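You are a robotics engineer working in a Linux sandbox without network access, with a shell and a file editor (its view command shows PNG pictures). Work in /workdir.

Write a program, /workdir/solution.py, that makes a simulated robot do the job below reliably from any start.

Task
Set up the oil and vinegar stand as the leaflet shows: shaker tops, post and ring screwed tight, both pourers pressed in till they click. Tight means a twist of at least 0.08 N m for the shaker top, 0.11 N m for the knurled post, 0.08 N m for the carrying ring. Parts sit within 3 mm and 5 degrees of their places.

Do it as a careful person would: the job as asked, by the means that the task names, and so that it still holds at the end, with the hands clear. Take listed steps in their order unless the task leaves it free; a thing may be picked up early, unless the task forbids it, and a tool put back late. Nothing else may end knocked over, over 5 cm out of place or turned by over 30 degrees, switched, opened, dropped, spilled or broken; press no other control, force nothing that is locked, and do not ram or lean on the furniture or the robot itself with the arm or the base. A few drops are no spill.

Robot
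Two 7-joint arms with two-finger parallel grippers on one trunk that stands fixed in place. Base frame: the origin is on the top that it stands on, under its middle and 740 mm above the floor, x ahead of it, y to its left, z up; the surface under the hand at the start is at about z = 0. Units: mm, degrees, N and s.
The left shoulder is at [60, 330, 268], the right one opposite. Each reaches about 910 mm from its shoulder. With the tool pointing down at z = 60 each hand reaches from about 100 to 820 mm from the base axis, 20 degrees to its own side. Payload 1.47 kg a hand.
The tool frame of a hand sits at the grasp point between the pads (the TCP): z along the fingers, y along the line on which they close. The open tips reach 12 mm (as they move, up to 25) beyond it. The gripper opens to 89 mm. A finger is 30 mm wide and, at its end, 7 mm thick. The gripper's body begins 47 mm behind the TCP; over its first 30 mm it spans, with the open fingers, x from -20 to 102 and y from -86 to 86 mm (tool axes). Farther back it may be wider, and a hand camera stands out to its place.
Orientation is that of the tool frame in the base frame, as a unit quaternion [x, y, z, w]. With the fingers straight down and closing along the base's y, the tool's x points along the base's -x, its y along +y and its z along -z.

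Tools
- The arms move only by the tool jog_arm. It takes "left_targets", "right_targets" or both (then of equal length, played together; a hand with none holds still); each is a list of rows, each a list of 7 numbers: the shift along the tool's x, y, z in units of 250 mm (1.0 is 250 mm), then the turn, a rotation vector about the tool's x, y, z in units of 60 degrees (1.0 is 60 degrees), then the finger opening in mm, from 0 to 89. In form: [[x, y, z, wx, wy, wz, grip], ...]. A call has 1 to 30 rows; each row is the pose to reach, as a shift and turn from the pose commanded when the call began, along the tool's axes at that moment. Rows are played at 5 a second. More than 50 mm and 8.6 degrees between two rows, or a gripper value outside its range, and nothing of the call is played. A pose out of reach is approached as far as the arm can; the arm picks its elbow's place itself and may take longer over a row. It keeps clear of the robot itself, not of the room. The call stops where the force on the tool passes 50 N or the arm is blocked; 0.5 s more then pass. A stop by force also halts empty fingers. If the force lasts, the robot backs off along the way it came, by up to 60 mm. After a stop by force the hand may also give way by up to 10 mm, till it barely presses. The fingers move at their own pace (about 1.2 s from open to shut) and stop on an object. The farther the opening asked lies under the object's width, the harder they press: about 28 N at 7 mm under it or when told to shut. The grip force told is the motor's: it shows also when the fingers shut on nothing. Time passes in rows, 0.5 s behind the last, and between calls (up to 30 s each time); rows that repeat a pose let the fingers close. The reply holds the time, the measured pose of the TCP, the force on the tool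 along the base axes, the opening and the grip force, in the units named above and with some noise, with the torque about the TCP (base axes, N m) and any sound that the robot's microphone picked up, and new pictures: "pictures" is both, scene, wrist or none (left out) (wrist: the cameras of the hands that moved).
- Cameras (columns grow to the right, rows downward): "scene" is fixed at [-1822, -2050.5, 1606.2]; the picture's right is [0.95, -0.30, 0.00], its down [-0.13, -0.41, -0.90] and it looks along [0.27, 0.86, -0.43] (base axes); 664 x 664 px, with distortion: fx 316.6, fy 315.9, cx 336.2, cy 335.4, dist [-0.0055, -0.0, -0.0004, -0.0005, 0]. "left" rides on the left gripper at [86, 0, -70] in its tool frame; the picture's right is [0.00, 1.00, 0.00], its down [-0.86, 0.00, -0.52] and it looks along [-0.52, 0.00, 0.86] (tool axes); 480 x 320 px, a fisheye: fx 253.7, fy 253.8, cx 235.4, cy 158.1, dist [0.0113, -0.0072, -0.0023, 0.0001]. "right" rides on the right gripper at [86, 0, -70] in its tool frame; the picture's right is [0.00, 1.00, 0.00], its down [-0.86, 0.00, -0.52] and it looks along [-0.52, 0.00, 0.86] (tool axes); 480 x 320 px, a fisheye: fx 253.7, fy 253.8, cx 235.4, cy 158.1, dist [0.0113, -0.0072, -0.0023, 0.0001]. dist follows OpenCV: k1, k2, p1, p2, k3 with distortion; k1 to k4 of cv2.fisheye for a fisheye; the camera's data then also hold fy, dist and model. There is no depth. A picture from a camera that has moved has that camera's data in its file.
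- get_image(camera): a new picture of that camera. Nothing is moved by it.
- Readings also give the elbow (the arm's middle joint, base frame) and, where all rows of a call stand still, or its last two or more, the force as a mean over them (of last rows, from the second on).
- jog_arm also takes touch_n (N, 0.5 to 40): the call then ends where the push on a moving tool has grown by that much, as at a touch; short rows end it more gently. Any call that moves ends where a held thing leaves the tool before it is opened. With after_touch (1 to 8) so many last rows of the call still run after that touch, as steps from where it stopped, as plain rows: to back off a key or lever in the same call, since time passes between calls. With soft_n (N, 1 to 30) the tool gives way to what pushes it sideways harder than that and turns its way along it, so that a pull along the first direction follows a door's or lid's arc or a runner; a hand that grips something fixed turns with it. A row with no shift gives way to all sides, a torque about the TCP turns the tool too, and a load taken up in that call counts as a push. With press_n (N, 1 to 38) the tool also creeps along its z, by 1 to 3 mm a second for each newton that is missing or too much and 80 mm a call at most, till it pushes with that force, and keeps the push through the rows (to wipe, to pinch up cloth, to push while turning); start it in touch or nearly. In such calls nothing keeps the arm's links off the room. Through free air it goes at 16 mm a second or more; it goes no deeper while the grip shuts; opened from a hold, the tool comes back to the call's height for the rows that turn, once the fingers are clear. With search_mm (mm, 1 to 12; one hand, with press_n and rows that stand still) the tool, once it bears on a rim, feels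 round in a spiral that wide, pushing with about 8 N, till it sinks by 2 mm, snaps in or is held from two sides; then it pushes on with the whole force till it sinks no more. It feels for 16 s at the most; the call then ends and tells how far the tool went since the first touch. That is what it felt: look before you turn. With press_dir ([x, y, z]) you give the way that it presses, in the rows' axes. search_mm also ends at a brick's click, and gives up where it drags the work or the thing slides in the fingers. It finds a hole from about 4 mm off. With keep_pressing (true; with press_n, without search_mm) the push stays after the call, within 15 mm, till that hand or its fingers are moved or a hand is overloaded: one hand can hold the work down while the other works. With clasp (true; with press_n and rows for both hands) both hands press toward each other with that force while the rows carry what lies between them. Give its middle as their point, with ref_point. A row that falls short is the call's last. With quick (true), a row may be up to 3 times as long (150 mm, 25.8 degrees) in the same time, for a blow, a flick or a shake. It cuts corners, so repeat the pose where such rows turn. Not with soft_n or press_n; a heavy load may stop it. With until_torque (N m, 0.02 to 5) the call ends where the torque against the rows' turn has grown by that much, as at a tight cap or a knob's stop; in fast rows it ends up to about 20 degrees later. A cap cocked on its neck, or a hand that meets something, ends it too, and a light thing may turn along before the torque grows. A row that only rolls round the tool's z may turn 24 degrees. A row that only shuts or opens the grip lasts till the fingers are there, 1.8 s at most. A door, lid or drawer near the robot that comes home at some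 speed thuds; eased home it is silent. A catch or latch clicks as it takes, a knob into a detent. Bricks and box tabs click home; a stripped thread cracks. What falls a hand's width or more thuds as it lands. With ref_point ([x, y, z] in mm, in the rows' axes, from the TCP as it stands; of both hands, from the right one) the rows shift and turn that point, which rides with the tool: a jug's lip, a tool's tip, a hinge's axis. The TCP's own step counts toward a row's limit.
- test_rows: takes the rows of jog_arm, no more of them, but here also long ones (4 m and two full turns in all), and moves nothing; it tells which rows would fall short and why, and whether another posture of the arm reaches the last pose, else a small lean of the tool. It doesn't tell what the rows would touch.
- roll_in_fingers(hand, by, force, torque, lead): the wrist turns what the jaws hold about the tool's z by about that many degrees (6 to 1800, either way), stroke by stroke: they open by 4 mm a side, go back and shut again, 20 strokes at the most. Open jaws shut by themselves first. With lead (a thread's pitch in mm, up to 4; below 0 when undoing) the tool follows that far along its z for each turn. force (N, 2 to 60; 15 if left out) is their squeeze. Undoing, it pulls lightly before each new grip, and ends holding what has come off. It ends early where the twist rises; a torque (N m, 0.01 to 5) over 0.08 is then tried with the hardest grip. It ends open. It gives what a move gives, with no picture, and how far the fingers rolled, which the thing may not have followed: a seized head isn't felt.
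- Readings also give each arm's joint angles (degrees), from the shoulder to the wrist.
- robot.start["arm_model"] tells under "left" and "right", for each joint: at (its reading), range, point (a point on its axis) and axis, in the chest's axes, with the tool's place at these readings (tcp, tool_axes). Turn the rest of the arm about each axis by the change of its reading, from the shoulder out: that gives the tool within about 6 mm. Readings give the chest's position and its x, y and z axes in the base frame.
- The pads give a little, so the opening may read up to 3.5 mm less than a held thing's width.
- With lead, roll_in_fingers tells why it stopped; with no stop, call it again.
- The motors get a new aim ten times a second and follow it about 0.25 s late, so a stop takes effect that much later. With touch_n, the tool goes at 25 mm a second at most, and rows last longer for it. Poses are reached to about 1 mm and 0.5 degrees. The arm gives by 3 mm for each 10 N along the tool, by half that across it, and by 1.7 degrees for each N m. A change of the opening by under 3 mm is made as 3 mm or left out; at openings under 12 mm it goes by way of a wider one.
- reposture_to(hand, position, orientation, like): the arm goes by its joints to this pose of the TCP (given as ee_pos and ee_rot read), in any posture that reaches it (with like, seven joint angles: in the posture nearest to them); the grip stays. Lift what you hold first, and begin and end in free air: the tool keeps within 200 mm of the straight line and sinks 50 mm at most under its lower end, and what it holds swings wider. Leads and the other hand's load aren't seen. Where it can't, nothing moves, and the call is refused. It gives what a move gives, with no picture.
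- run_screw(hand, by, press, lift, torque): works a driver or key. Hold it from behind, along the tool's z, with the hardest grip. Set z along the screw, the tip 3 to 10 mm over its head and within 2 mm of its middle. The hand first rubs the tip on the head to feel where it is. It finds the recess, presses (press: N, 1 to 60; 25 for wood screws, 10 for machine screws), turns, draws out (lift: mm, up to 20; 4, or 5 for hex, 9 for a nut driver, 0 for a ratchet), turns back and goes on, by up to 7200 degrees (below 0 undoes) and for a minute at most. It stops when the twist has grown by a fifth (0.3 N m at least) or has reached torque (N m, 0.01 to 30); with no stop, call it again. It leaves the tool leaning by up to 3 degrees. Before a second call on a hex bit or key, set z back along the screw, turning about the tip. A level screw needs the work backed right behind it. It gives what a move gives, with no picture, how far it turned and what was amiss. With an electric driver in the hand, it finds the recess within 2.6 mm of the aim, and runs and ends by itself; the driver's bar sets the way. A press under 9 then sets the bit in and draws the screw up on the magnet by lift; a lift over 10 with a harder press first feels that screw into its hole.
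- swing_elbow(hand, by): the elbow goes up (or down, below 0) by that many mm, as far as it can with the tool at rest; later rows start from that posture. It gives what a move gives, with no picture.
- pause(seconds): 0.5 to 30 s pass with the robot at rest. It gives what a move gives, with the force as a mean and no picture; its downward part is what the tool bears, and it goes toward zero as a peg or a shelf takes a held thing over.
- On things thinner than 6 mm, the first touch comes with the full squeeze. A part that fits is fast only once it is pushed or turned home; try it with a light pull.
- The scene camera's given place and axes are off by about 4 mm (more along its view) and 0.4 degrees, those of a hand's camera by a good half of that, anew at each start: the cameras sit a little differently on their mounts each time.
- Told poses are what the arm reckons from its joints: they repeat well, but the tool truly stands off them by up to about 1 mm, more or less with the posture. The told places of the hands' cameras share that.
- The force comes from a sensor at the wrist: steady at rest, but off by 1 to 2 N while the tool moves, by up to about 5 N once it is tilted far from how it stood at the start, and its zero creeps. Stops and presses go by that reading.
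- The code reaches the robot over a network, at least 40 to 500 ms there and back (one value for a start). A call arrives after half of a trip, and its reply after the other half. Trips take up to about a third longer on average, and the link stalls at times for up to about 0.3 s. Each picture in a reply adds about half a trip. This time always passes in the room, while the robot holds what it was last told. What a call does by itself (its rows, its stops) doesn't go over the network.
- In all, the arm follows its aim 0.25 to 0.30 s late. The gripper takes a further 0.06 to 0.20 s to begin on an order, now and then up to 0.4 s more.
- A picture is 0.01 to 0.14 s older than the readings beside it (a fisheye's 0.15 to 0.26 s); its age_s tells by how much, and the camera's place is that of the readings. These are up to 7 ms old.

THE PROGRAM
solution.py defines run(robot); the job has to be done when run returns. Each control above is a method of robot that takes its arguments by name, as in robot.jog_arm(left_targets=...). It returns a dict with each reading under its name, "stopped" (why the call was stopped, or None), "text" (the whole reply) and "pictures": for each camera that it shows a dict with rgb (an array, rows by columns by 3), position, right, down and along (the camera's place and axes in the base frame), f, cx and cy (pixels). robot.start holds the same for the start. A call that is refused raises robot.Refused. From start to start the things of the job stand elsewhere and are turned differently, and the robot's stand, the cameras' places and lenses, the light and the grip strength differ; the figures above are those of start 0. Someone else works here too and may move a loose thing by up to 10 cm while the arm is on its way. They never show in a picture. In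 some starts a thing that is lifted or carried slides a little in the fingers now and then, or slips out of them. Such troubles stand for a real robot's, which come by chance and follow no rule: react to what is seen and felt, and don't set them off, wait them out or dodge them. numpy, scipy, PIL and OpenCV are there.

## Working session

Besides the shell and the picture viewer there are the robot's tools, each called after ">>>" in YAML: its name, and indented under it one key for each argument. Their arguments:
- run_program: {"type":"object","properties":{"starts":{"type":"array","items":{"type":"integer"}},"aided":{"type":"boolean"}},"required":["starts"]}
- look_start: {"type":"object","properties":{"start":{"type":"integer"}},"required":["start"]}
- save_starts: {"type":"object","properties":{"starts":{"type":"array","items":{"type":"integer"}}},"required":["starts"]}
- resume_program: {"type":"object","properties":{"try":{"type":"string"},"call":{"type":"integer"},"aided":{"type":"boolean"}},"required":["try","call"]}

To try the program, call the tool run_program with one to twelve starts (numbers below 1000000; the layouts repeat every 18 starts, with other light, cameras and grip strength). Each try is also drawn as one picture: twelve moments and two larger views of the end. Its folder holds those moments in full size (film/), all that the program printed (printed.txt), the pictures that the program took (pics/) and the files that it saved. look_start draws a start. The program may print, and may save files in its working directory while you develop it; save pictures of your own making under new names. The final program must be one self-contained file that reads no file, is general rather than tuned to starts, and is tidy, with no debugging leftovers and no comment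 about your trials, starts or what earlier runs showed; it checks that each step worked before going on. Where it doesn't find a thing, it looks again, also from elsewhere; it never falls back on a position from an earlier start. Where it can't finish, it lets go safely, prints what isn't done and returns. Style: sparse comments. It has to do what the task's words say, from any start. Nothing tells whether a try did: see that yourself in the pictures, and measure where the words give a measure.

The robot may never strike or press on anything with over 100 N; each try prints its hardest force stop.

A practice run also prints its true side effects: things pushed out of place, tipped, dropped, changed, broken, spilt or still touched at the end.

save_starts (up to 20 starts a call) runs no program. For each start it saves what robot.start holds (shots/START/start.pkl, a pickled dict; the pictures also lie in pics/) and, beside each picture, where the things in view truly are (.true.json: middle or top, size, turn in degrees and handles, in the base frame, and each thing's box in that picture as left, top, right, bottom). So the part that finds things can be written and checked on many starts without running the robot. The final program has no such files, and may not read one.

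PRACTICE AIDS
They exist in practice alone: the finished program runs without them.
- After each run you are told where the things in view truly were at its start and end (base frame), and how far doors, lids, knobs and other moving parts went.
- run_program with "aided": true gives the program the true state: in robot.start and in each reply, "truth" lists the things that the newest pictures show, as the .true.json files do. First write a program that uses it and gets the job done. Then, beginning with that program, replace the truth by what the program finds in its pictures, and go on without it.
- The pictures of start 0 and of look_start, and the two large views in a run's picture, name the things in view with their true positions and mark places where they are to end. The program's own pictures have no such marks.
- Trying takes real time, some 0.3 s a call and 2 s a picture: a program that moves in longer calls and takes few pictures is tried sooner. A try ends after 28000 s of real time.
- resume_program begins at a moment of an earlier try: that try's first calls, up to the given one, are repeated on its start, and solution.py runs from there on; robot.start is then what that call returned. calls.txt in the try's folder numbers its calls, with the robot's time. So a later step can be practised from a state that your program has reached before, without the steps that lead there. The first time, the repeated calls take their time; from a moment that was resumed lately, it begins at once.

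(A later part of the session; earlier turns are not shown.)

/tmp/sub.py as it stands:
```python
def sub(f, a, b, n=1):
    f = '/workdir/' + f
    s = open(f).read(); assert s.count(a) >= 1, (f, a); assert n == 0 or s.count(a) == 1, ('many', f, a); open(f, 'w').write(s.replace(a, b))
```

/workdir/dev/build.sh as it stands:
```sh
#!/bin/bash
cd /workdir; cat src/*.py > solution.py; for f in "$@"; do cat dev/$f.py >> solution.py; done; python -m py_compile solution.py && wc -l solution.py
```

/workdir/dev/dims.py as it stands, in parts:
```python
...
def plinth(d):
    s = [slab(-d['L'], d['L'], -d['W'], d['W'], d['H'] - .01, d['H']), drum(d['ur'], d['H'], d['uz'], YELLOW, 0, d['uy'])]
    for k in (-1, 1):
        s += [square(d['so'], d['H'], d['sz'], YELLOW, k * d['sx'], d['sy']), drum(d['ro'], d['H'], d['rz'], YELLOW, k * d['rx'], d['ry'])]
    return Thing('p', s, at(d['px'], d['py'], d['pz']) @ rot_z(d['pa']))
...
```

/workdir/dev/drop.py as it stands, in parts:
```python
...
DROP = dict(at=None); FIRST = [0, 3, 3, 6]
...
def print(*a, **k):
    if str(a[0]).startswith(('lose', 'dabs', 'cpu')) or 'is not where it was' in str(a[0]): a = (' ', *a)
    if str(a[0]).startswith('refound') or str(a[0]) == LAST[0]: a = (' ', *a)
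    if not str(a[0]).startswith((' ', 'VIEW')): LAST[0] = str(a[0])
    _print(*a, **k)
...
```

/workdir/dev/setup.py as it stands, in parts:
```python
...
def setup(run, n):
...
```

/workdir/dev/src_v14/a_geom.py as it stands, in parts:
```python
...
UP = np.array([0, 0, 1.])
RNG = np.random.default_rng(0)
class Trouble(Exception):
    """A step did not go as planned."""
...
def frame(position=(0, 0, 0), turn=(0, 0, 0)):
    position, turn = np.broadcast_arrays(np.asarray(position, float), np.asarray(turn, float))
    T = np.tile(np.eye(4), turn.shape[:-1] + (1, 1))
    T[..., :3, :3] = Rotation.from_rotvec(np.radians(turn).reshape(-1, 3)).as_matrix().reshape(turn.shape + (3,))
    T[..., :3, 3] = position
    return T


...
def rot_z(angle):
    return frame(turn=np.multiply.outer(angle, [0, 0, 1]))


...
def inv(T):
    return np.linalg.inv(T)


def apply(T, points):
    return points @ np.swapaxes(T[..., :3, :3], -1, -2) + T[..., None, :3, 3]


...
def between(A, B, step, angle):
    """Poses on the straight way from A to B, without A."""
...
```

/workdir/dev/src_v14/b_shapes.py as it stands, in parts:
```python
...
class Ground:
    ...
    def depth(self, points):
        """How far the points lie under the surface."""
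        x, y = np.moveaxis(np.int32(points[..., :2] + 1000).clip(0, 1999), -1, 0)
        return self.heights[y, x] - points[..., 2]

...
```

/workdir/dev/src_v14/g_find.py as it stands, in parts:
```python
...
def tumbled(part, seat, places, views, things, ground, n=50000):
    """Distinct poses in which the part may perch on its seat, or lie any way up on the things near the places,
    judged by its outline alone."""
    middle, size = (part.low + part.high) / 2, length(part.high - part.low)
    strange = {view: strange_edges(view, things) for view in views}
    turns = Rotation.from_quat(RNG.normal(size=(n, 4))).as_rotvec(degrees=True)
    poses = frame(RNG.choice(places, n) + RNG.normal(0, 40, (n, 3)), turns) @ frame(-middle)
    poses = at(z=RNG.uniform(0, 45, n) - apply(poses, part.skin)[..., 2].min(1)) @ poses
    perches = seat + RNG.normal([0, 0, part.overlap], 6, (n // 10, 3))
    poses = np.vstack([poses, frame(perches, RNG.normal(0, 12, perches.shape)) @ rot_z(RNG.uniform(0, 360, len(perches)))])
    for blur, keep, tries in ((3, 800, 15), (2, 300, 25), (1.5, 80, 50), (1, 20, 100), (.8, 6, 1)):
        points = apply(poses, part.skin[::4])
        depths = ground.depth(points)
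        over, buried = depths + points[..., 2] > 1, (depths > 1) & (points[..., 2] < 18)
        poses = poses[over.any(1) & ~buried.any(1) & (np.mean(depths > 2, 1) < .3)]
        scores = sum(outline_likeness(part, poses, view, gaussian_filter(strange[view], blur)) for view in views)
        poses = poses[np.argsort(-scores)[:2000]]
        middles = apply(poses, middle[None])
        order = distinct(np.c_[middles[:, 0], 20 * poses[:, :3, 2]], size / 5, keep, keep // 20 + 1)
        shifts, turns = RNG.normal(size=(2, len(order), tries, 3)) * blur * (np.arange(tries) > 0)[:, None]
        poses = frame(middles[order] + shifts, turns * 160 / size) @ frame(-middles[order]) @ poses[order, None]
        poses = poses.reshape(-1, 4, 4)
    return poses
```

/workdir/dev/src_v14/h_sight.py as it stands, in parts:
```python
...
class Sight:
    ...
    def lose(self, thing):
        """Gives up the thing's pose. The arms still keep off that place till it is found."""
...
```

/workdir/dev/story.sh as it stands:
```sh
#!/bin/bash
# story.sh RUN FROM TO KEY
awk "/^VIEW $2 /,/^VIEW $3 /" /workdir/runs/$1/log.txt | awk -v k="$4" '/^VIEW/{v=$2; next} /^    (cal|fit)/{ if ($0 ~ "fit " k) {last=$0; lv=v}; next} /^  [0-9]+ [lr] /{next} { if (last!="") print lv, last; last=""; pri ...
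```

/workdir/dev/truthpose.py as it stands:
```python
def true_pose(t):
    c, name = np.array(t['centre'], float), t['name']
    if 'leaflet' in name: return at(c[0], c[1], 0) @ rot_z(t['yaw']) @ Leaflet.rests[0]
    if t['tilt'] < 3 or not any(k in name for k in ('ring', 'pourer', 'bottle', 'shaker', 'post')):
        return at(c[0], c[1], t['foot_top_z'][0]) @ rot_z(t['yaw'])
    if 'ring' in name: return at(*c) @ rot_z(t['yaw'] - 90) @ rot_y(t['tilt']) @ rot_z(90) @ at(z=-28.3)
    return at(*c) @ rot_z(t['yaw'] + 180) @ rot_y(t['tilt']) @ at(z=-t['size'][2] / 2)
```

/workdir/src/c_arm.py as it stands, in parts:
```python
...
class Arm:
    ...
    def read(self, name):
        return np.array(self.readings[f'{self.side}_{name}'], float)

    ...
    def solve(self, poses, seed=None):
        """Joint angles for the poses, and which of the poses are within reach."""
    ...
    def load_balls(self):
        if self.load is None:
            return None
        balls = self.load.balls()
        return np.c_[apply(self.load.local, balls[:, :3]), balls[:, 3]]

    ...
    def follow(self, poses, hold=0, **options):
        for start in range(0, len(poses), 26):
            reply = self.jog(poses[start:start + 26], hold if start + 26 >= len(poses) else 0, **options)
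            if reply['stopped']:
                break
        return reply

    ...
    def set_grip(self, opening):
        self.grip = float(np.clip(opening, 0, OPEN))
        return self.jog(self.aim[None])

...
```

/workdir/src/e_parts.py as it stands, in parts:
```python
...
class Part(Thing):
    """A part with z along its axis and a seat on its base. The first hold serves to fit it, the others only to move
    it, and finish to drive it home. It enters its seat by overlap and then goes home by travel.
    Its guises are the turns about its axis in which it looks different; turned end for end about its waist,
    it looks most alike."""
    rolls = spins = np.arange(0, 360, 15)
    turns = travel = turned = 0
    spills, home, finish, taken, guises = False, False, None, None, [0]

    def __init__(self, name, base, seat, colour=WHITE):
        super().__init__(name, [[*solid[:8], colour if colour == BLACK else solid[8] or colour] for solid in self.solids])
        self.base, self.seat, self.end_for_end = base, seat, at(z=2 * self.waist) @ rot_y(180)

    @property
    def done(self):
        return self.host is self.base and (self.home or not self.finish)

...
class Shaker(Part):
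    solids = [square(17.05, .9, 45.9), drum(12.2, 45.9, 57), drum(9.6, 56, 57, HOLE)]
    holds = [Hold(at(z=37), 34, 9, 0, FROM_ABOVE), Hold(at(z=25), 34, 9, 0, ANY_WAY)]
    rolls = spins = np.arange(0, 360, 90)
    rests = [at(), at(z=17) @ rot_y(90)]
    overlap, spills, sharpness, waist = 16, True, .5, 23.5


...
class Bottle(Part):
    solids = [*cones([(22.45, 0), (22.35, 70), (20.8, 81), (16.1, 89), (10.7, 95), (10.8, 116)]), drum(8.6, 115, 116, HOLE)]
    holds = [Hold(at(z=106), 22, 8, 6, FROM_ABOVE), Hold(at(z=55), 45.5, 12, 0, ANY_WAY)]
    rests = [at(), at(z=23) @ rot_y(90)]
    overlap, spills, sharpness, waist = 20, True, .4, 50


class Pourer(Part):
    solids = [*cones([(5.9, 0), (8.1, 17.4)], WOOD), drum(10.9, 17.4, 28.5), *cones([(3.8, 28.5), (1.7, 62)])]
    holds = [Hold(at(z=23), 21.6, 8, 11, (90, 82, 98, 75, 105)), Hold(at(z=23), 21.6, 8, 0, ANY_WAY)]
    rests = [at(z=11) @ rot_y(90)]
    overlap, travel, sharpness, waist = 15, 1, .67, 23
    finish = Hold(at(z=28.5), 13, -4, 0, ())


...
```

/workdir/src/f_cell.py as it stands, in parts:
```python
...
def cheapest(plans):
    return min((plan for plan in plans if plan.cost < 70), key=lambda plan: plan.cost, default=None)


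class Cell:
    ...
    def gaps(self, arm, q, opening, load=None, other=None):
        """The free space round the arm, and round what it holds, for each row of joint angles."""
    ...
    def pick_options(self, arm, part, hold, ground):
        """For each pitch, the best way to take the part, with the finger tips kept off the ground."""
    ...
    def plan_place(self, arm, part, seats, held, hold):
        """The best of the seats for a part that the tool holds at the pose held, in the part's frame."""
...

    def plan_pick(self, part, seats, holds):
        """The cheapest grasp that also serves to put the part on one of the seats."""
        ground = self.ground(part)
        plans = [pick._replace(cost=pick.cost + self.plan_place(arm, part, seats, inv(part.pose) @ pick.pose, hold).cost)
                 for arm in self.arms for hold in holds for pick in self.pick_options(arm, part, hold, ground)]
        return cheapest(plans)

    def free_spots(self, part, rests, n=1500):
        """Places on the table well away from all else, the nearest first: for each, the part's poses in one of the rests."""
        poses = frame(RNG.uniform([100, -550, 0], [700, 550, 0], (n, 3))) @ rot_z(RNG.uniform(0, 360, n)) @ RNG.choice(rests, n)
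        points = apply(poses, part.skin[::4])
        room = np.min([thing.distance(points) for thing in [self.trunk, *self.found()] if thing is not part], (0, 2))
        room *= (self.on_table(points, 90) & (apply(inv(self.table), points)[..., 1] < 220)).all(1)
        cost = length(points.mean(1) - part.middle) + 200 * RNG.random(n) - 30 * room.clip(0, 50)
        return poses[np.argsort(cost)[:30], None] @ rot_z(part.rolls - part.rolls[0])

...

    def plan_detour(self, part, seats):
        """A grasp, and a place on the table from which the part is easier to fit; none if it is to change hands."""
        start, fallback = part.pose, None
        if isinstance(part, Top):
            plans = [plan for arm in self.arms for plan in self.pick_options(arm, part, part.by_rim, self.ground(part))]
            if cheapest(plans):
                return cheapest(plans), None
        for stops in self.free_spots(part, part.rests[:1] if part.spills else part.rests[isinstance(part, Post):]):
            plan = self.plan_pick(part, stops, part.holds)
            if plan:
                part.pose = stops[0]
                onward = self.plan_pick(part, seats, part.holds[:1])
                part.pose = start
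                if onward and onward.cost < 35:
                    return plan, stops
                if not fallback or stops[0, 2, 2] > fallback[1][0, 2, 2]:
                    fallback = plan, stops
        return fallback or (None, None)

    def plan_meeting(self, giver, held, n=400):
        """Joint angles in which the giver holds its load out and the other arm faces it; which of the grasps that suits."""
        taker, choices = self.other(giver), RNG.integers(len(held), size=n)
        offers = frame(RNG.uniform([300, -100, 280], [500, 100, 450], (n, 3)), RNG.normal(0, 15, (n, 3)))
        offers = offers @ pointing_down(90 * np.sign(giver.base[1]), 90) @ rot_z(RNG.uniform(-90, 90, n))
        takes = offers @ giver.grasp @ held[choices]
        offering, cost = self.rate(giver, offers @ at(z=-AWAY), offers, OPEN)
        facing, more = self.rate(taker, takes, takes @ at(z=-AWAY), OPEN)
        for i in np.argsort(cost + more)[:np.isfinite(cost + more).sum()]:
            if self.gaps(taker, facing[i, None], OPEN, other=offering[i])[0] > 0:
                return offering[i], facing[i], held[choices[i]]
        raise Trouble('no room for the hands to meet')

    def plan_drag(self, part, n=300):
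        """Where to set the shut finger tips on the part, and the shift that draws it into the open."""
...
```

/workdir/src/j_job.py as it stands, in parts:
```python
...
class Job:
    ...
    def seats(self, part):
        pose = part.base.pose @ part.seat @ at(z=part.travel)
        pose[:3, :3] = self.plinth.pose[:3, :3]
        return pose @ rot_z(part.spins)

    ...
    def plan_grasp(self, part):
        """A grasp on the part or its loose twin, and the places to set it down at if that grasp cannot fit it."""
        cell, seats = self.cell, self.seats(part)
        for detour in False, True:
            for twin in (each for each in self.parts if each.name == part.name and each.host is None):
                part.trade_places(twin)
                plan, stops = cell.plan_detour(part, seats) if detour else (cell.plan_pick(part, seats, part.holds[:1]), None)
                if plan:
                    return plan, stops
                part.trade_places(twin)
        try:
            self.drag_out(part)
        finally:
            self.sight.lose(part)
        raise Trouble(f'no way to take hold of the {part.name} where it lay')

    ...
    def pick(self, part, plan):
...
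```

View /workdir/runs/070_start12/film.png

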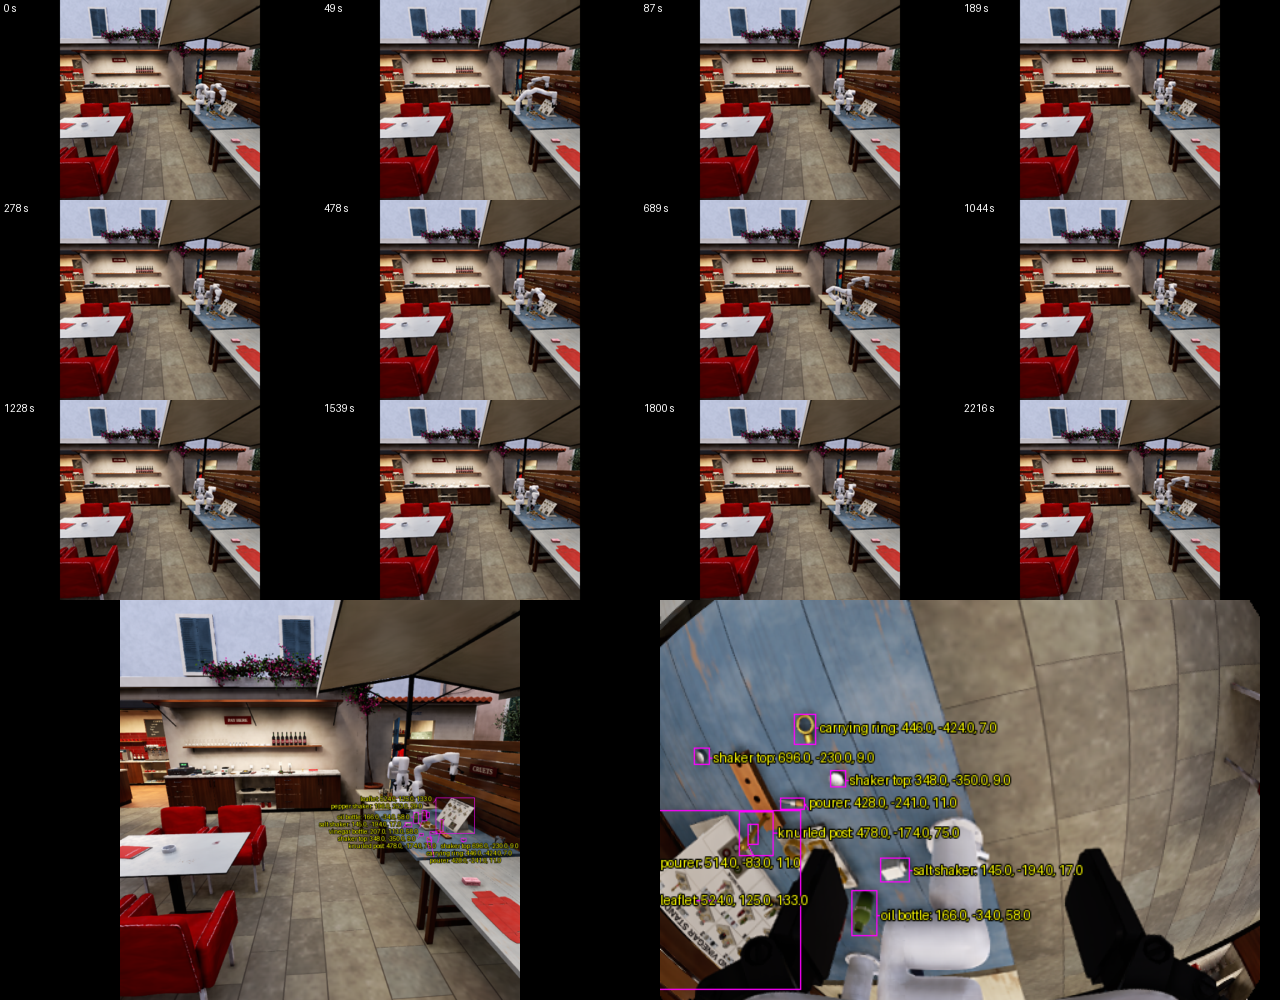

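```bash
cd /workdir && python - <<'E'
exec(open('/tmp/sub.py').read())
s = open('src/f_cell.py').read()
a = s.index('    def plan_pick(self'); b = s.index('    def free_spots(')
s = s[:a] + '''    def picks(self, part, holds):
        ground = self.ground(part)
        return [pick for arm in self.arms for hold in holds for pick in self.pick_options(arm, part, hold, ground)]

    def plan_pick(self, part, seats, picks=None):
        """The cheapest grasp that also serves to put the part on one of the seats."""
        picks, pose = self.picks(part, part.holds[:1]) if picks is None else picks, part.pose
        part.local = None
        costs = [self.plan_place(pick.arm, part, seats, inv(pose) @ pick.pose, pick.hold).cost for pick in picks]
        part.pose = pose
        return cheapest(pick._replace(cost=pick.cost + cost) for pick, cost in zip(picks, costs))

''' + s[b:]
a = s.index('    def plan_detour(self'); b = s.index('    def plan_meeting(')
s = s[:a] + '''    def plan_detour(self, part, seats):
        """A grasp, and a place on the table from which the part is easier to fit; none if it is to change hands."""
        if isinstance(part, Top) and (plan := cheapest(self.picks(part, [part.by_rim]))):
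            return plan, None
        start, picks, fallback = part.pose, self.picks(part, part.holds), None
        rests = part.rests[:1] if part.spills and start[2, 2] > .9 else part.rests[isinstance(part, Post):]
        for stops in sorted(self.free_spots(part, rests), key=lambda stops: part.spills and stops[0, 2, 2] < .9):
            plan = self.plan_pick(part, stops, picks)
            if plan:
                part.pose = stops[0]
                onward = self.plan_pick(part, seats)
                part.pose = start
                if onward and onward.cost < 35:
                    return plan, stops
                if not fallback or stops[0, 2, 2] > fallback[1][0, 2, 2]:
                    fallback = plan, stops
        return fallback or (None, None)

''' + s[b:]
open('src/f_cell.py', 'w').write(s)
sub('src/j_job.py', "cell.plan_pick(part, seats, part.holds[:1])", "cell.plan_pick(part, seats)")
E
sed -n '/^class Thing/,/def distance/p' src/b_shapes.py | head -70; ls runs | grep -E "^05[0-9]|^04[5-9]" | tr '\n' ' '; ls dev
```

```text
class Thing:
    """A rigid thing made of solids, and perhaps a hoop (radius, wire radius, height) in its x-z plane.
    It may ride on a host. Its pose is None while it is not found. It counts as found in one of its rests
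    when a share of its edges as great as its sharpness shows in the pictures."""
    host = hoop = last_seen = None
    rests, hunches = [at()], []
    sharpness, sheen, handled, front = .6, np.inf, False, FRONT

    def __init__(self, name, solids, pose=None):
        self.name, self.solids, self.local, hoop = name, np.array(solids, float), pose, self.hoop
        self.hull = self.solids
        if hoop:
            outer = hoop[0] + hoop[1]
            self.hull = np.vstack([self.solids, slab(-outer, outer, -hoop[1], hoop[1], hoop[2] - outer, hoop[2] + outer, BRASS)])
        half = self.hull[:, 3:6] + self.hull[:, 6:8].max(1, keepdims=True) * [1, 1, 0]
        self.low, self.high = (self.hull[:, :3] - half).min(0), (self.hull[:, :3] + half).max(0)
        self.shell = on_solids(self.hull[:, None], np.tile(np.arange(16) / 16, 3), np.repeat([-1, 0, 1], 16))
        self.skin, self.skin_kinds = self.spread_skin(length(half) * np.where(self.hull[:, 8] <= TABLE, 1, 1e-6))

    def spread_skin(self, shares, n=64):
        """Points spread evenly just under the surface, and their materials."""
        i = np.arange(n)
        solids = self.hull[np.searchsorted(np.cumsum(shares) / shares.sum(), (i + .5) / n)]
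        solids[:, 3:8] = np.maximum(.96 * solids[:, 3:8] - 1, solids[:, 3:8] / 2)
        points = on_solids(solids, i * .618, np.clip(4 * (i * .414 % 1) - 2, -1, 1))
        if self.hoop:
            on_hoop = solids[:, 3] > 0
            points[on_hoop] = self.hoop[0] * round_about(on_hoop.sum(), 6.28)[:, [0, 2, 1]] + [0, 0, self.hoop[2]]
        return points, solids[:, 8].astype(int)

    def posed_skin(self, poses):
        """The skin's points, and which show their material: a shiny thing mirrors the table but for its top."""
        points = apply(poses, self.skin)
        return points, points[..., 2] > points[..., 2].max(-1, keepdims=True) - self.sheen

    @property
    def pose(self):
        if self.host is None:
            return self.local
        return None if self.host.pose is None else self.host.pose @ self.local

    @pose.setter
    def pose(self, pose):
        self.local = pose if self.host is None else inv(self.host.pose) @ pose

    def place_on(self, base):
        """The pose on a thing that carries this one, directly or not; None if it does not."""
        if self is base:
            return at()
        below = self.host.place_on(base) if isinstance(self.host, Thing) else None
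        return None if below is None else below @ self.local

    def ride_on(self, host):
        pose, self.host = self.pose, host
        self.pose = pose

    @property
    def middle(self):
        return apply(self.pose, (self.low + self.high)[None] / 2)[0]

    def distance(self, points, far=100, solids=None):
045_start47 046_start47 047_start50 047_start51 048_start52 048_start53 048_start54 048_start55 048_start56 048_start57 049_start58 049_start59 049_start60 049_start61 049_start62 049_start63 050_start58 050_start62 051_start62 052_start62 053_start64 053_start65 053_start66 053_start67 053_start68 053_start69 054_start70 054_start72 054_start73 054_start74 054_start75 055_start70 055_start74 056_start72 056_start73 056_start74 057_start72 057_start74 058_start76 058_start77 058_start78 058_start79 058_start80 058_start81 059_start82 059_start83 059_start84 059_start85 059_start86 059_start87 aid.py
aid_detect.py
base.py
bias.py
build.sh
c84.py
cal.py
cam.py
cap.py
cases.py
colours.py
crop.py
det.py
detplot.py
dims.py
dims2.py
dims3.py
drag.py
drop.py
e1.py
evalfit.py
ex.py
feas.py
final.py
fing.py
first.py
grid.py
inhand.py
joint.py
kin.py
last.sh
load.py
log.sh
lost.py
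margins.py
mat.py
mc.py
mk.sh
mkresume.py
mont.py
recal.py
recases.py
refind.py
refinds.py
replay.py
resid.py
restudy.py
resume.py
setup.py
show.py
slide.py
slide2.py
slides.py
solution_v12.py
solution_v13.py
src_v14
story.sh
studyshow.py
survey.py
t1.py
t2.py
t3.py
t4.py
t5.py
t6.py
t7.py
t8.py
tops.py
truthpose.py
why.py
world.py
x_ring.py
x_top.py
```

```bash
cd /workdir && cat dev/mc.py; cat dev/world.py
```

```text
exec(open('/workdir/dev/restudy.py').read().split("if __name__")[0])
def setup(run, n):
    job = job_for(int(run.split('start')[-1])); cell = job.cell
    v = views(run, [n])[0]
    for t, (_, P, h) in zip(cell.things, v.d['things']): t.pose = P
    for t, (_, P, h) in zip(cell.things, v.d['things']):
        if h not in (None, 'left', 'right') and P is not None: t.ride_on(t.base)
    cell.set_table(cell.things[0].pose)
    return job, v
# parts that rolled till they met something: how many have no grasp
rng = np.random.default_rng(int(sys.argv[1])); tally = Counter(); bad = []
for d in sorted(glob.glob('/workdir/runs/04[0-2]*'))[int(sys.argv[1])::2]:
    run = os.path.basename(d); picks = {}
    for l in open(d + '/log.txt'):
        if l.startswith('VIEW') and l.split()[2] == 'pick': n = int(l.split()[1])
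        if l.startswith('VIEW') and l.split()[2] == 'bring_over': picks[n] = 1
    for n in picks:
        job, v = setup(run, n); cell = job.cell
        p = next(t for t in job.parts if t.host is None); ground = cell.ground(p); home = p.middle
        for k in range(3):
            rest = p.rests[rng.integers(isinstance(p, Post), len(p.rests))]
            for _ in range(200):
                c = home + rng.uniform(0, 1.2) * (job.plinth.middle - home) + rng.normal(0, 50, 3)
                way = unit(rng.normal(size=3) * [1, 1, 0])
                poses = frame(c * [1, 1, 0] + np.arange(120)[:, None] * way) @ rot_z(rng.uniform(0, 360)) @ rest
                pts = apply(poses, p.skin if p.hoop else p.shell.reshape(-1, 3)); hit = ((ground.depth(pts) > 0) & (pts[..., 2] > 1)).any(1)
                if not hit[:4].any() and hit.any(): break
            p.pose = poses[hit.argmax() - 1 - 3 * bool(p.hoop)]
            ok = any(o.cost < 60 for hold in p.holds for arm in cell.arms for o in cell.pick_options(arm, p, hold, ground))
            key = type(p).__name__ + ' %d' % angle_between(rest[:3, 2], UP); tally[key, ok] += 1
            if not ok:
                near = min([cell.trunk, *(t for t in cell.found() if t is not p)], key=lambda t: t.distance(apply(p.pose, p.skin)).min())
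                bad.append((run, n, p.pose, key, near.name))
print(sorted(tally.items())); print(Counter(b[3:] for b in bad)); pickle.dump(bad, open(f'/tmp/bad{sys.argv[1]}.pkl', 'wb'))
exec(open('/workdir/dev/load.py').read()); exec(open('/workdir/dev/cam.py').read())
exec(open('/workdir/dev/truthpose.py').read())
def layout(s):
    out = []
    for t in truth(s % 18) + truth(s % 18 + 18):
        if not any(o['name'] == t['name'] and length(np.subtract(o['centre'], t['centre'])) < 10 for o in out): out.append(t)
    return out
def cell_for(s):
    st = pickle.load(open(f'/workdir/shots/{s}/start.pkl', 'rb'))
    c = Cell(type('R', (), dict(start=st, Refused=Exception)))
    for t in layout(s):
        th = make(t['name'])
        if th: th.pose = true_pose(t); c.things.append(th)
    return c
```

```bash
cd /workdir && cat > dev/mc2.py <<'E'
exec(open('/workdir/dev/setup.py').read())
# parts that fell on the way: number of planned moves till the seat
rng = np.random.default_rng(int(sys.argv[1])); tally = {}; bad = []; T0 = time.time()
for d in sorted(glob.glob('/workdir/runs/04[0-2]*'))[int(sys.argv[1])::2]:
    run = os.path.basename(d); picks = {}
    for l in open(d + '/log.txt'):
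        if l.startswith('VIEW') and l.split()[2] == 'pick': n = int(l.split()[1])
        if l.startswith('VIEW') and l.split()[2] == 'bring_over': picks[n] = 1
    for n in picks:
        job, v = setup(run, n); cell = job.cell
        for a in cell.arms: cell.readings[a.side + '_joint angles'] = a.parked
        p = next(t for t in job.parts if t.host is None); ground = cell.ground(p); home = p.middle
        rest = p.rests[-1]
        for _ in range(200):
            c = home + rng.uniform(0, 1.1) * (job.plinth.middle - home) + rng.normal(0, 40, 3)
            pose = frame(c * [1, 1, 0]) @ rot_z(rng.uniform(0, 360)) @ rest
            pts = apply(pose, p.skin if p.hoop else p.shell.reshape(-1, 3))
            if not ((ground.depth(pts) > 0) & (pts[..., 2] > 1)).any(): break
        if len(sys.argv) > 2 and type(p).__name__ not in sys.argv: continue
        p.pose = pose; seats = job.seats(p); story = ''; t0 = time.time()
        for k in range(7):
            if cell.plan_pick(p, seats): story += 'P'; break
            plan, stops = cell.plan_detour(p, seats)
            if plan and stops is None: story += 'H'; break
            if plan:
                pl = cell.plan_place(plan.arm, p, stops, inv(p.pose) @ plan.pose, plan.hold); p.pose = stops[0]; story += 'd' if p.pose[2, 2] < .9 else 'u'
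            else:
                plan, shift = cell.plan_drag(p)
                if np.isinf(plan.cost): story += 'X'; break
                p.pose = shift @ p.pose; story += '-'
        tally.setdefault(type(p).__name__, Counter())[story] += 1
        if story[-1] not in 'PH': bad.append((run, n, pose, p.name, story))
    if time.time() - T0 > 480: break
for k, v in tally.items(): print(k, dict(v))
print([(b[0], b[1], b[2][:2, 3].round().tolist(), *b[3:]) for b in bad], time.time() - T0); pickle.dump(bad, open(f'/tmp/bad{sys.argv[1]}.pkl', 'wb'))
E
export OMP_NUM_THREADS=1; (python dev/mc2.py 0 > /tmp/a.txt 2>&1 & python dev/mc2.py 1 > /tmp/b.txt 2>&1; wait; cat /tmp/a.txt /tmp/b.txt)
```

```text
Shaker {'P': 7, 'dP': 7, 'ddP': 1, '-dP': 1, 'uP': 3}
Top {'H': 15, 'dddH': 1, 'ddP': 2}
Post {'P': 7, 'dP': 2}
Ring {'dP': 2, 'P': 9}
Bottle {'P': 13, 'uP': 4, 'dP': 1}
Pourer {'dP': 3, 'P': 15, '-P': 1}
[] 233.5547935962677
Shaker {'dP': 10, 'uP': 1, '-uP': 1, 'duP': 2, 'P': 1, '-P': 1, '-dP': 1, '--duP': 1}
Top {'H': 17, 'dP': 1}
Post {'P': 8, 'dP': 1}
Ring {'P': 6, 'dP': 3}
Bottle {'P': 14, 'uP': 4}
Pourer {'P': 15, '-P': 2, 'dP': 1}
[] 204.53898119926453
```

```bash
cd /workdir && dev/story.sh 070_start16 22 61 "shaker top" | cut -c1-130 | head -40; awk "/^VIEW 15 /,/^VIEW 21 /" runs/070_start13/log.txt | grep -v "cal \|  found\|fit " | sed -E 's/moved \[[^]]*\] \[[^]]*\]//; s/\.0\b//g; s/ +/ /g' | cut -c1-130 | sed -n '8,45p'; grep -B2 -A1 REFUSED runs/070_start13/log.txt | cut -c1-170;  grep -B6 "no free way" runs/070_start13/log.txt | cut -c1-170
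```

```text
23 fit shaker top 0.78 truth [495, 31, 77] -5 0 err [ 0.5 0.5 -0.3]
23 screwed shaker top 544.2065005778279
25 fit shaker top 0.72 truth [405, 31, 110] -34 0 err [0. 0.6 0.2]
25 lose shaker top in bring_over [414.4 20.3 114.2] truth [405, 31, 110] -34 0 err [ 9.4 -10.7 4.2]
25 DROP shaker top
25 dropped
28 refound shaker top 3 0.74 [397. 31.6 73.4] 4 truth [430, -7, 29] 66 180 err [-33. 38.6 44.4]
28 BAD FIND shaker top 0.74 [397. 31.6 73.4] truth [430, -7, 29] 66 180 err [-33. 38.6 44.4]
31 fit shaker top 0.5 truth [430, -7, 29] 66 180 err [-16.3 33.8 44.7]
31 lose shaker top in pick [413.7 26.8 73.7] truth [430, -7, 29] 66 180 err [-16.3 33.8 44.7]
34 refound shaker top 3 0.71 [405.7 34.9 70.5] 1 truth [430, -7, 29] 66 180 err [-24.3 41.9 41.5]
34 BAD FIND shaker top 0.71 [405.7 34.9 70.5] truth [430, -7, 29] 66 180 err [-24.3 41.9 41.5]
36 fit shaker top 0.47 truth [430, -7, 29] 66 180 err [-22.5 51.3 41.8]
36 lose shaker top in pick [408.9 36.2 70.8] truth [430, -7, 29] 66 180 err [-21.1 43.2 41.8]
38 refound shaker top 2 0.77 [405.4 34.4 75.4] 8 truth [430, -7, 29] 66 180 err [-24.6 41.4 46.4]
38 BAD FIND shaker top 0.77 [405.4 34.4 75.4] truth [430, -7, 29] 66 180 err [-24.6 41.4 46.4]
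41 fit shaker top 0.39 truth [430, -7, 29] 66 180 err [-17.9 29.3 46.7]
41 lose shaker top in pick [404.9 21.3 75.7] truth [430, -7, 29] 66 180 err [-25.1 28.3 46.7]
44 refound shaker top 3 0.85 [429.9 -7.3 35.1] 20 truth [430, -7, 29] 66 180 err [-0.1 -0.3 6.1]
44 lose shaker top in plan_grasp [429.9 -7.3 35.1] truth [430, -7, 29] 66 180 err [-0.1 -0.3 6.1]
44 no way to take hold of the shaker top where it lay
46 refound shaker top 2 0.75 [405. 22.9 74.2] 5 truth [430, -7, 29] 66 180 err [-25. 29.9 45.2]
46 BAD FIND shaker top 0.75 [405. 22.9 74.2] truth [430, -7, 29] 66 180 err [-25. 29.9 45.2]
48 fit shaker top 0.64 truth [430, -7, 29] 66 180 err [-21.3 30.5 45.5]
48 lose shaker top in pick [408.7 23.4 74.5] truth [430, -7, 29] 66 180 err [-21.3 30.4 45.5]
50 refound shaker top 2 0.72 [402.4 22.3 73.5] 5 truth [430, -7, 29] 66 180 err [-27.6 29.3 44.5]
50 BAD FIND shaker top 0.72 [402.4 22.3 73.5] truth [430, -7, 29] 66 180 err [-27.6 29.3 44.5]
51 fit shaker top 0.65 truth [430, -7, 29] 66 180 err [-26.7 24.9 44.5]
51 lose shaker top in pick [403.2 17.7 73.5] truth [430, -7, 29] 66 180 err [-26.8 24.7 44.5]
54 refound shaker top 3 0.83 [427.7 -8.4 28.8] 13 truth [430, -7, 29] 66 180 err [-2.3 -1.4 -0.2]
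54 lose shaker top in plan_grasp [427.7 -8.4 28.8] truth [430, -7, 29] 66 180 err [-2.3 -1.4 -0.2]
54 no way to take hold of the shaker top where it lay
57 refound shaker top 3 0.78 [440.7 0.6 30.2] 7 truth [442, 1, 29] 63 180 err [-1.3 -0.4 1.2]
60 fit shaker top 0.71 truth [405, 32, 110] 49 0 err [-0.3 -0.3 1.1]
60 dab shaker top h 0 fit 1.7
60 RECOVERED shaker top 35
 187 r rep [ 395. -237.9 275.5] q [ 18 -11 0 119 -4 89 -13] w 88.7 F [0.5 0.1 0. ] Tz -0.01 
VIEW 17 look right cpu 21
 refound shaker top 3 0.82 [187.6 -94.8 41.3] 16 truth [188, -94, 29] 5 180 err [-0.4 -0.8 12.3]
BAD FIND shaker top 0.82 [187.6 -94.8 41.3] truth [188, -94, 29] 5 180 err [-0.4 -0.8 12.3]
 194 l jog1 [402.2 206.1 487.6] q [ 20 -14 0 88 0 106 0] w 58.8 F [-0.1 0.2 -0.3] Tz 0.00 
 197 r rep [ 422.4 -408.7 382. ] q [-11 -12 0 103 -2 98 -7] w 88.7 F [ 0.1 -0.5 0.1] Tz -0.01 
 198 r rep [ 338.2 -563.9 487.3] q [-38 -14 -1 88 0 106 1] w 88.7 F [-0.1 -0.6 -0.5] Tz 0.00 
 201 l rep [373.8 5.5 306.3] q [ 49 -4 2 109 -10 78 23] w 58.8 F [ 0.1 0.5 -0.2] Tz -0.01 
 203 l rep [ 168. -101.4 118.7] q [ 83 6 -1 129 -20 50 47] w 58.8 F [ 0.1 0.5 -0.3] Tz -0.02 
VIEW 18 look left cpu 25
 207 l jog1 [ 167.9 -101.3 118.6] q [ 83 6 -1 129 -20 50 47] w 58.8 F [-0.1 0.2 0. ] Tz 0.00 
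 209 l rep [ 364.9 -164.9 208.9] q [ 60 11 0 113 -7 39 47] w 58.8 F [ 0.2 0.3 -0.2] Tz 0.00 
 210 l rep [442. -91.2 88.4] q [ 48 28 0 103 0 49 67] w 58.8 F [-0.1 0.4 -0.3] Tz 0.00 
VIEW 19 look left cpu 26
 214 l jog1 [441.6 -90.6 73.1] q [ 48 29 0 104 0 46 67] w 58.8 F [-0.1 0.5 -0.2] Tz 0.00 
 216 l jog9 {'touch_n': 7} [442.2 -91. 28.8] q [ 48 34 0 105 0 41 67] w 58.8 F [ 0. 0.7 -0.2] Tz 0.01 
 218 l jog1 [442.1 -90.9 28.6] q [ 48 34 0 105 0 41 67] w 32.6 F [0.3 0.3 0.1] Tz 0.01 
 220 l jog5 [441.7 -90.5 53.9] q [ 48 31 0 104 0 44 67] w 32.6 F [ 0.2 0.5 -0.3] Tz 0.00 
 221 l rep [358.2 -9.4 132.2] q [ 52 16 1 111 -10 70 91] w 32.6 F [ 0.1 0.5 -0.5] Tz 0.00 
 223 l rep [157. -60.8 129.9] q [ 73 -4 4 139 0 45 106] w 32.6 F [ 0.1 0.6 -0.3] Tz 0.00 
VIEW 20 look left cpu 27
 226 l jog2 [159.8 -59.9 116.6] q [ 72 -3 3 141 3 42 103] w 32.6 F [ 0.3 0.3 -0.2] Tz -0.01 
 227 l jog2 {'touch_n': 7} [159.5 -60. 109.9] q [ 72 -2 3 141 3 40 103] w 32.6 F [ 0. 0.1 -0.1] Tz 0.00 
 229 l jog13 {'touch_n': 5} [158.7 -59.8 100.5] q [ 72 -1 3 142 3 39 103] w 32.6 F [0.4 0.7 0.4] Tz 0.00 row 10 (left hand): the f
 231 l jog1 [158.7 -59.8 100.4] q [ 72 -1 3 142 3 39 103] w 42.8 F [0.1 0.4 0. ] Tz -0.01 
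 232 l jog3 [161.2 -58.7 160.4] q [ 71 -8 3 138 3 50 102] w 42.8 F [ 0.2 0.7 -0.4] Tz 0.01 
RECOVERED shaker top 6
VIEW 21 look left cpu 27
  280 r jog1  [ 338.2 -563.7  486.8] q [-38 -14  -1  88   0 106   0] w 59.8 F [ 0.6 -0.1  0.2] Tz 0.01  
  282 l rep  [130.  -24.6 337.3] q [ 72 -29   4 128   5  73  -9] w 32.3 F [ 0.2  0.1 -0.5] Tz -0.01  
  REFUSED reposture_to [ 72. -29.   4. 128.   5.  73.  -9.] [ 78. -68.   2. 124.   9. 108. -45.] [ 39. 196. 467.]
reposture_to was refused: it found no way there; nothing moved
  91 r rep  [426.6 -34.1 119.6] q [ 33  11   1 123  16  51  35] w 59.8 F [0.6 0.  0.3] Tz 0.01  
  93 r rep  [288.1 239.1 150.2] q [ 68  18   0 119  26  14  27] w 59.8 F [0.2 0.3 0. ] Tz 0.02  
  95 r rep  [179.6 209.1 102.4] q [66 31  2 97 30 65 54] w 59.8 F [ 0.6  0.  -0.1] Tz 0.00  
VIEW 9 look right cpu 13
    fit pepper shaker 0.75 moved [-1.  -1.7  0. ] [  0.    0.  -14.3] truth [142.0, 210.0, 29.0] 162.0 0 err [-0.5 -0.6 -0. ]
  98 l jog1  [402.1 205.6 486.6] q [ 20 -14   0  88   0 106   0] w 59.8 F [ 0.   0.3 -0.2] Tz 0.00  
no free way for the right arm
```

```bash
cd /workdir && grep -A26 REFUSED runs/070_start13/log.txt | grep -v "cal \|  found" | sed -E 's/moved \[[^]]*\] \[[^]]*\]//; s/\.0\b//g; s/ +/ /g' | cut -c1-150; for r in 6 13 16; do grep -c "'touch_n': 5} .* w \(59\|60\)" runs/070_start$r/log.txt; done; grep -h -A2 "'touch_n': 5} .* w \(59\|60\)" runs/070_start*/log.txt | sed -E 's/\.0\b//g; s/ +/ /g' | cut -c1-150
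```

```text
 REFUSED reposture_to [ 72. -29. 4. 128. 5. 73. -9.] [ 78. -68. 2. 124. 9. 108. -45.] [ 39. 196. 467.]
reposture_to was refused: it found no way there; nothing moved
 287 r jog1 [ 338.3 -563.6 486.8] q [-38 -14 -1 88 0 106 0] w 59.8 F [0.4 0. 0.1] Tz 0.00 
 289 l rep [ 187.5 -121.8 395.8] q [ 54 -23 3 128 57 58 -22] w 32.3 F [ 0.5 0.1 -0.5] Tz -0.03 
 291 l rep [422.6 -83.6 448.4] q [ 37 -17 0 129 107 43 -34] w 32.3 F [ 0.4 -0.2 -0.3] Tz -0.02 
 293 r rep [ 417.6 -395.4 402.1] q [-34 -1 0 97 36 117 26] w 59.8 F [ 0.8 -0.4 0.4] Tz 0.08 
 294 r rep [ 466.9 -299.7 429.2] q [-32 13 2 105 72 128 51] w 59.8 F [ 0.4 -0.3 0. ] Tz 0.05 
 296 r jog6 [ 437.6 -157.5 441.3] q [-23 -2 9 123 82 115 52] w 59.8 F [ 0.6 -0.1 0. ] Tz 0.09 
 298 r jog7 {'touch_n': 5} [ 432.4 -133.5 444. ] q [-21 -4 11 124 84 112 53] w 59.8 F [0.4 0.1 0.1] Tz 0.07 
 300 r jog1 [ 431.9 -133.5 443.6] q [-21 -4 11 124 84 112 53] w 32.6 F [-2.1 -0.3 0.4] Tz 0.12 
 301 l jog1 [422.4 -84.6 448.6] q [ 37 -17 1 129 108 42 -34] w 59.5 F [ 0.5 -0.1 0. ] Tz -0.01 
 304 l jog7 [386.7 81.5 462.6] q [ 28 -41 -14 146 84 58 -22] w 59.5 F [ 0.6 -0.3 -0.1] Tz -0.04 
 305 l rep [362.9 78.9 467.7] q [ 24 -27 -7 117 42 82 -11] w 59.5 F [ 0.4 -0.4 -0.3] Tz -0.02 
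 307 l rep [402.6 206. 487.6] q [ 19 -14 1 88 0 106 0] w 59.5 F [ 0. 0.1 -0.4] Tz -0.01 
 309 r rep [304.3 -74.9 280.5] q [ 4 -15 7 138 56 92 33] w 32.6 F [ 0.6 -0.3 0.1] Tz 0.06 
 310 r rep [ 231.7 -116.3 174.4] q [ 27 -25 4 151 28 72 12] w 32.6 F [ 0.6 -0.4 0.3] Tz 0.01 
 312 r rep [ 222. -124.9 133.2] q [ 51 -36 1 165 1 51 -9] w 32.6 F [ 0.1 -0.1 0.2] Tz 0.01 
VIEW 25 look right cpu 30
 fit shaker top 0.7 truth [222, -126, 108] 100 0 err [0.3 1.2 1. ]
 314 r jog1 [ 230.8 -131.9 138.7] q [ 50 -36 0 164 0 52 -11] w 32.6 F [ 0.4 -0.2 0.2] Tz 0.00 
 lose shaker top in bring_over [ 231.1 -131.7 114.6] truth [222, -126, 108] 100 0 err [ 9.1 -5.7 6.6]
 316 r jog1 [ 230.7 -131.9 138.6] q [ 50 -36 0 164 0 52 -10] w 46.2 F [ 0.5 -0.3 0.1] Tz 0.00 
 DROP shaker top
 dropped
 320 r jog2 [ 230.6 -132.2 178.3] q [ 49 -41 0 160 0 61 -11] w 46.2 F [0.2 0. 0.3] Tz 0.00 
 322 r jog1 [ 230.7 -132.1 178.2] q [ 49 -41 0 160 0 61 -11] w 88.7 F [ 0. -0.1 0.1] Tz 0.00 
 323 r rep [245. -97.4 299.5] q [ 49 -43 1 143 3 72 -19] w 88.7 F [ 0.2 -0.4 0.2] Tz 0.01 
1
1
1
 298 r jog7 {'touch_n': 5} [ 432.4 -133.5 444. ] q [-21 -4 11 124 84 112 53] w 59.8 F [0.4 0.1 0.1] Tz 0.07 
 300 r jog1 [ 431.9 -133.5 443.6] q [-21 -4 11 124 84 112 53] w 32.6 F [-2.1 -0.3 0.4] Tz 0.12 
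 301 l jog1 [422.4 -84.6 448.6] q [ 37 -17 1 129 108 42 -34] w 59.5 F [ 0.5 -0.1 0. ] Tz -0.01 
--
 724 r jog7 {'touch_n': 5} [426.4 37.5 446.1] q [ 4 -17 17 128 95 69 64] w 60.1 F [ 0.2 0. -0.4] Tz 0.03 
 726 r jog1 [425.3 37.8 445.7] q [ 4 -17 17 128 95 69 64] w 32.7 F [-3.3 -0.7 -0.1] Tz 0.15 
 728 l jog1 [433.3 87.8 438.8] q [ -1 -13 -1 136 95 97 -38] w 60.4 F [-0.2 0.1 1. ] Tz 0.03 
--
 303 r jog7 {'touch_n': 5} [ 440.6 -145.4 356.3] q [ 38 21 -53 128 95 135 26] w 59.3 F [-0.4 -0.8 0.8] Tz -0.09 
 304 r jog1 [ 440.8 -145.6 356.1] q [ 38 21 -53 128 95 135 26] w 32.7 F [ 0.7 -1.1 1. ] Tz -0.09 
 306 l jog1 [440. -98.6 377.1] q [ 41 -10 0 126 91 34 -32] w 60.4 F [-0.5 0.2 0.6] Tz 0.08 
```

```bash
cd /workdir && python - <<'E'
exec(open('/tmp/sub.py').read())
sub('src/g_find.py', "(n // 10, 3))", "(n // 10 if part.perches else 1, 3))")
sub('src/e_parts.py', "    spills, home, finish, taken, guises = False, False, None, None, [0]\n", "    spills = perches = home = False\n    finish, taken, guises = None, None, [0]\n")
sub('src/e_parts.py', "    overlap, spills, sharpness, waist = 16, True, .5, 23.5", "    overlap, spills, perches, sharpness, waist = 16, True, True, .5, 23.5")
sub('src/e_parts.py', "    overlap, spills, sharpness, waist = 20, True, .4, 50", "    overlap, spills, perches, sharpness, waist = 20, True, True, .4, 50")
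sub('src/e_parts.py', "    overlap, travel, sharpness, waist = 15, 1, .67, 23", "    overlap, travel, perches, sharpness, waist = 15, 1, True, .67, 23")
s = open('src/g_find.py').read()
a = s.index('    perches = seat'); b = s.index('    for blur, keep')
s = s[:a] + '''    if part.perches:
        shifts, turns = RNG.normal(size=(2, n // 10, 3))
        poses[::10] = frame(seat + part.overlap * UP + 6 * shifts, 12 * turns) @ rot_z(RNG.uniform(0, 360, n // 10))
''' + s[b:]
open('src/g_find.py', 'w').write(s)
E
cat > dev/way.py <<'E'


Job.bring_over = _bring
_pick = Job.pick
def pick(self, part, plan):
    _pick(self, part, plan); arm = plan.arm
    rng = DROP.setdefault('rng', np.random.default_rng(int(abs(self.plinth.pose[0, 3] * 100))))
    if arm.load and not getattr(part, 'dropped', False) and self.parts.index(part) not in (2, 8):
        part.dropped = True; way = (self.seats(part)[0][:3, 3] - part.middle) * [1, 1, 0]
        for _ in range(20):
            poses = between(arm.aim, frame(way * rng.uniform(0, .7) + rng.uniform(5, 70) * UP) @ arm.aim, 15, 5)
            q, ok = arm.solve(poses, arm.joints)
            if ok.all() and self.cell.gaps(arm, q, arm.width, arm.load_balls())[1:].min(initial=9) > 5: arm.follow(poses); break
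        self.sight.lose(part); arm.load = None; arm.set_grip(arm.width + 14)
        DROP['at'], DROP['part'] = NV[0], part; print('  DROP', part.name)
        raise Trouble('  dropped')
Job.pick = pick
CAP = 1500
E
dev/build.sh aid drop way
```

```text
2052 solution.py
```

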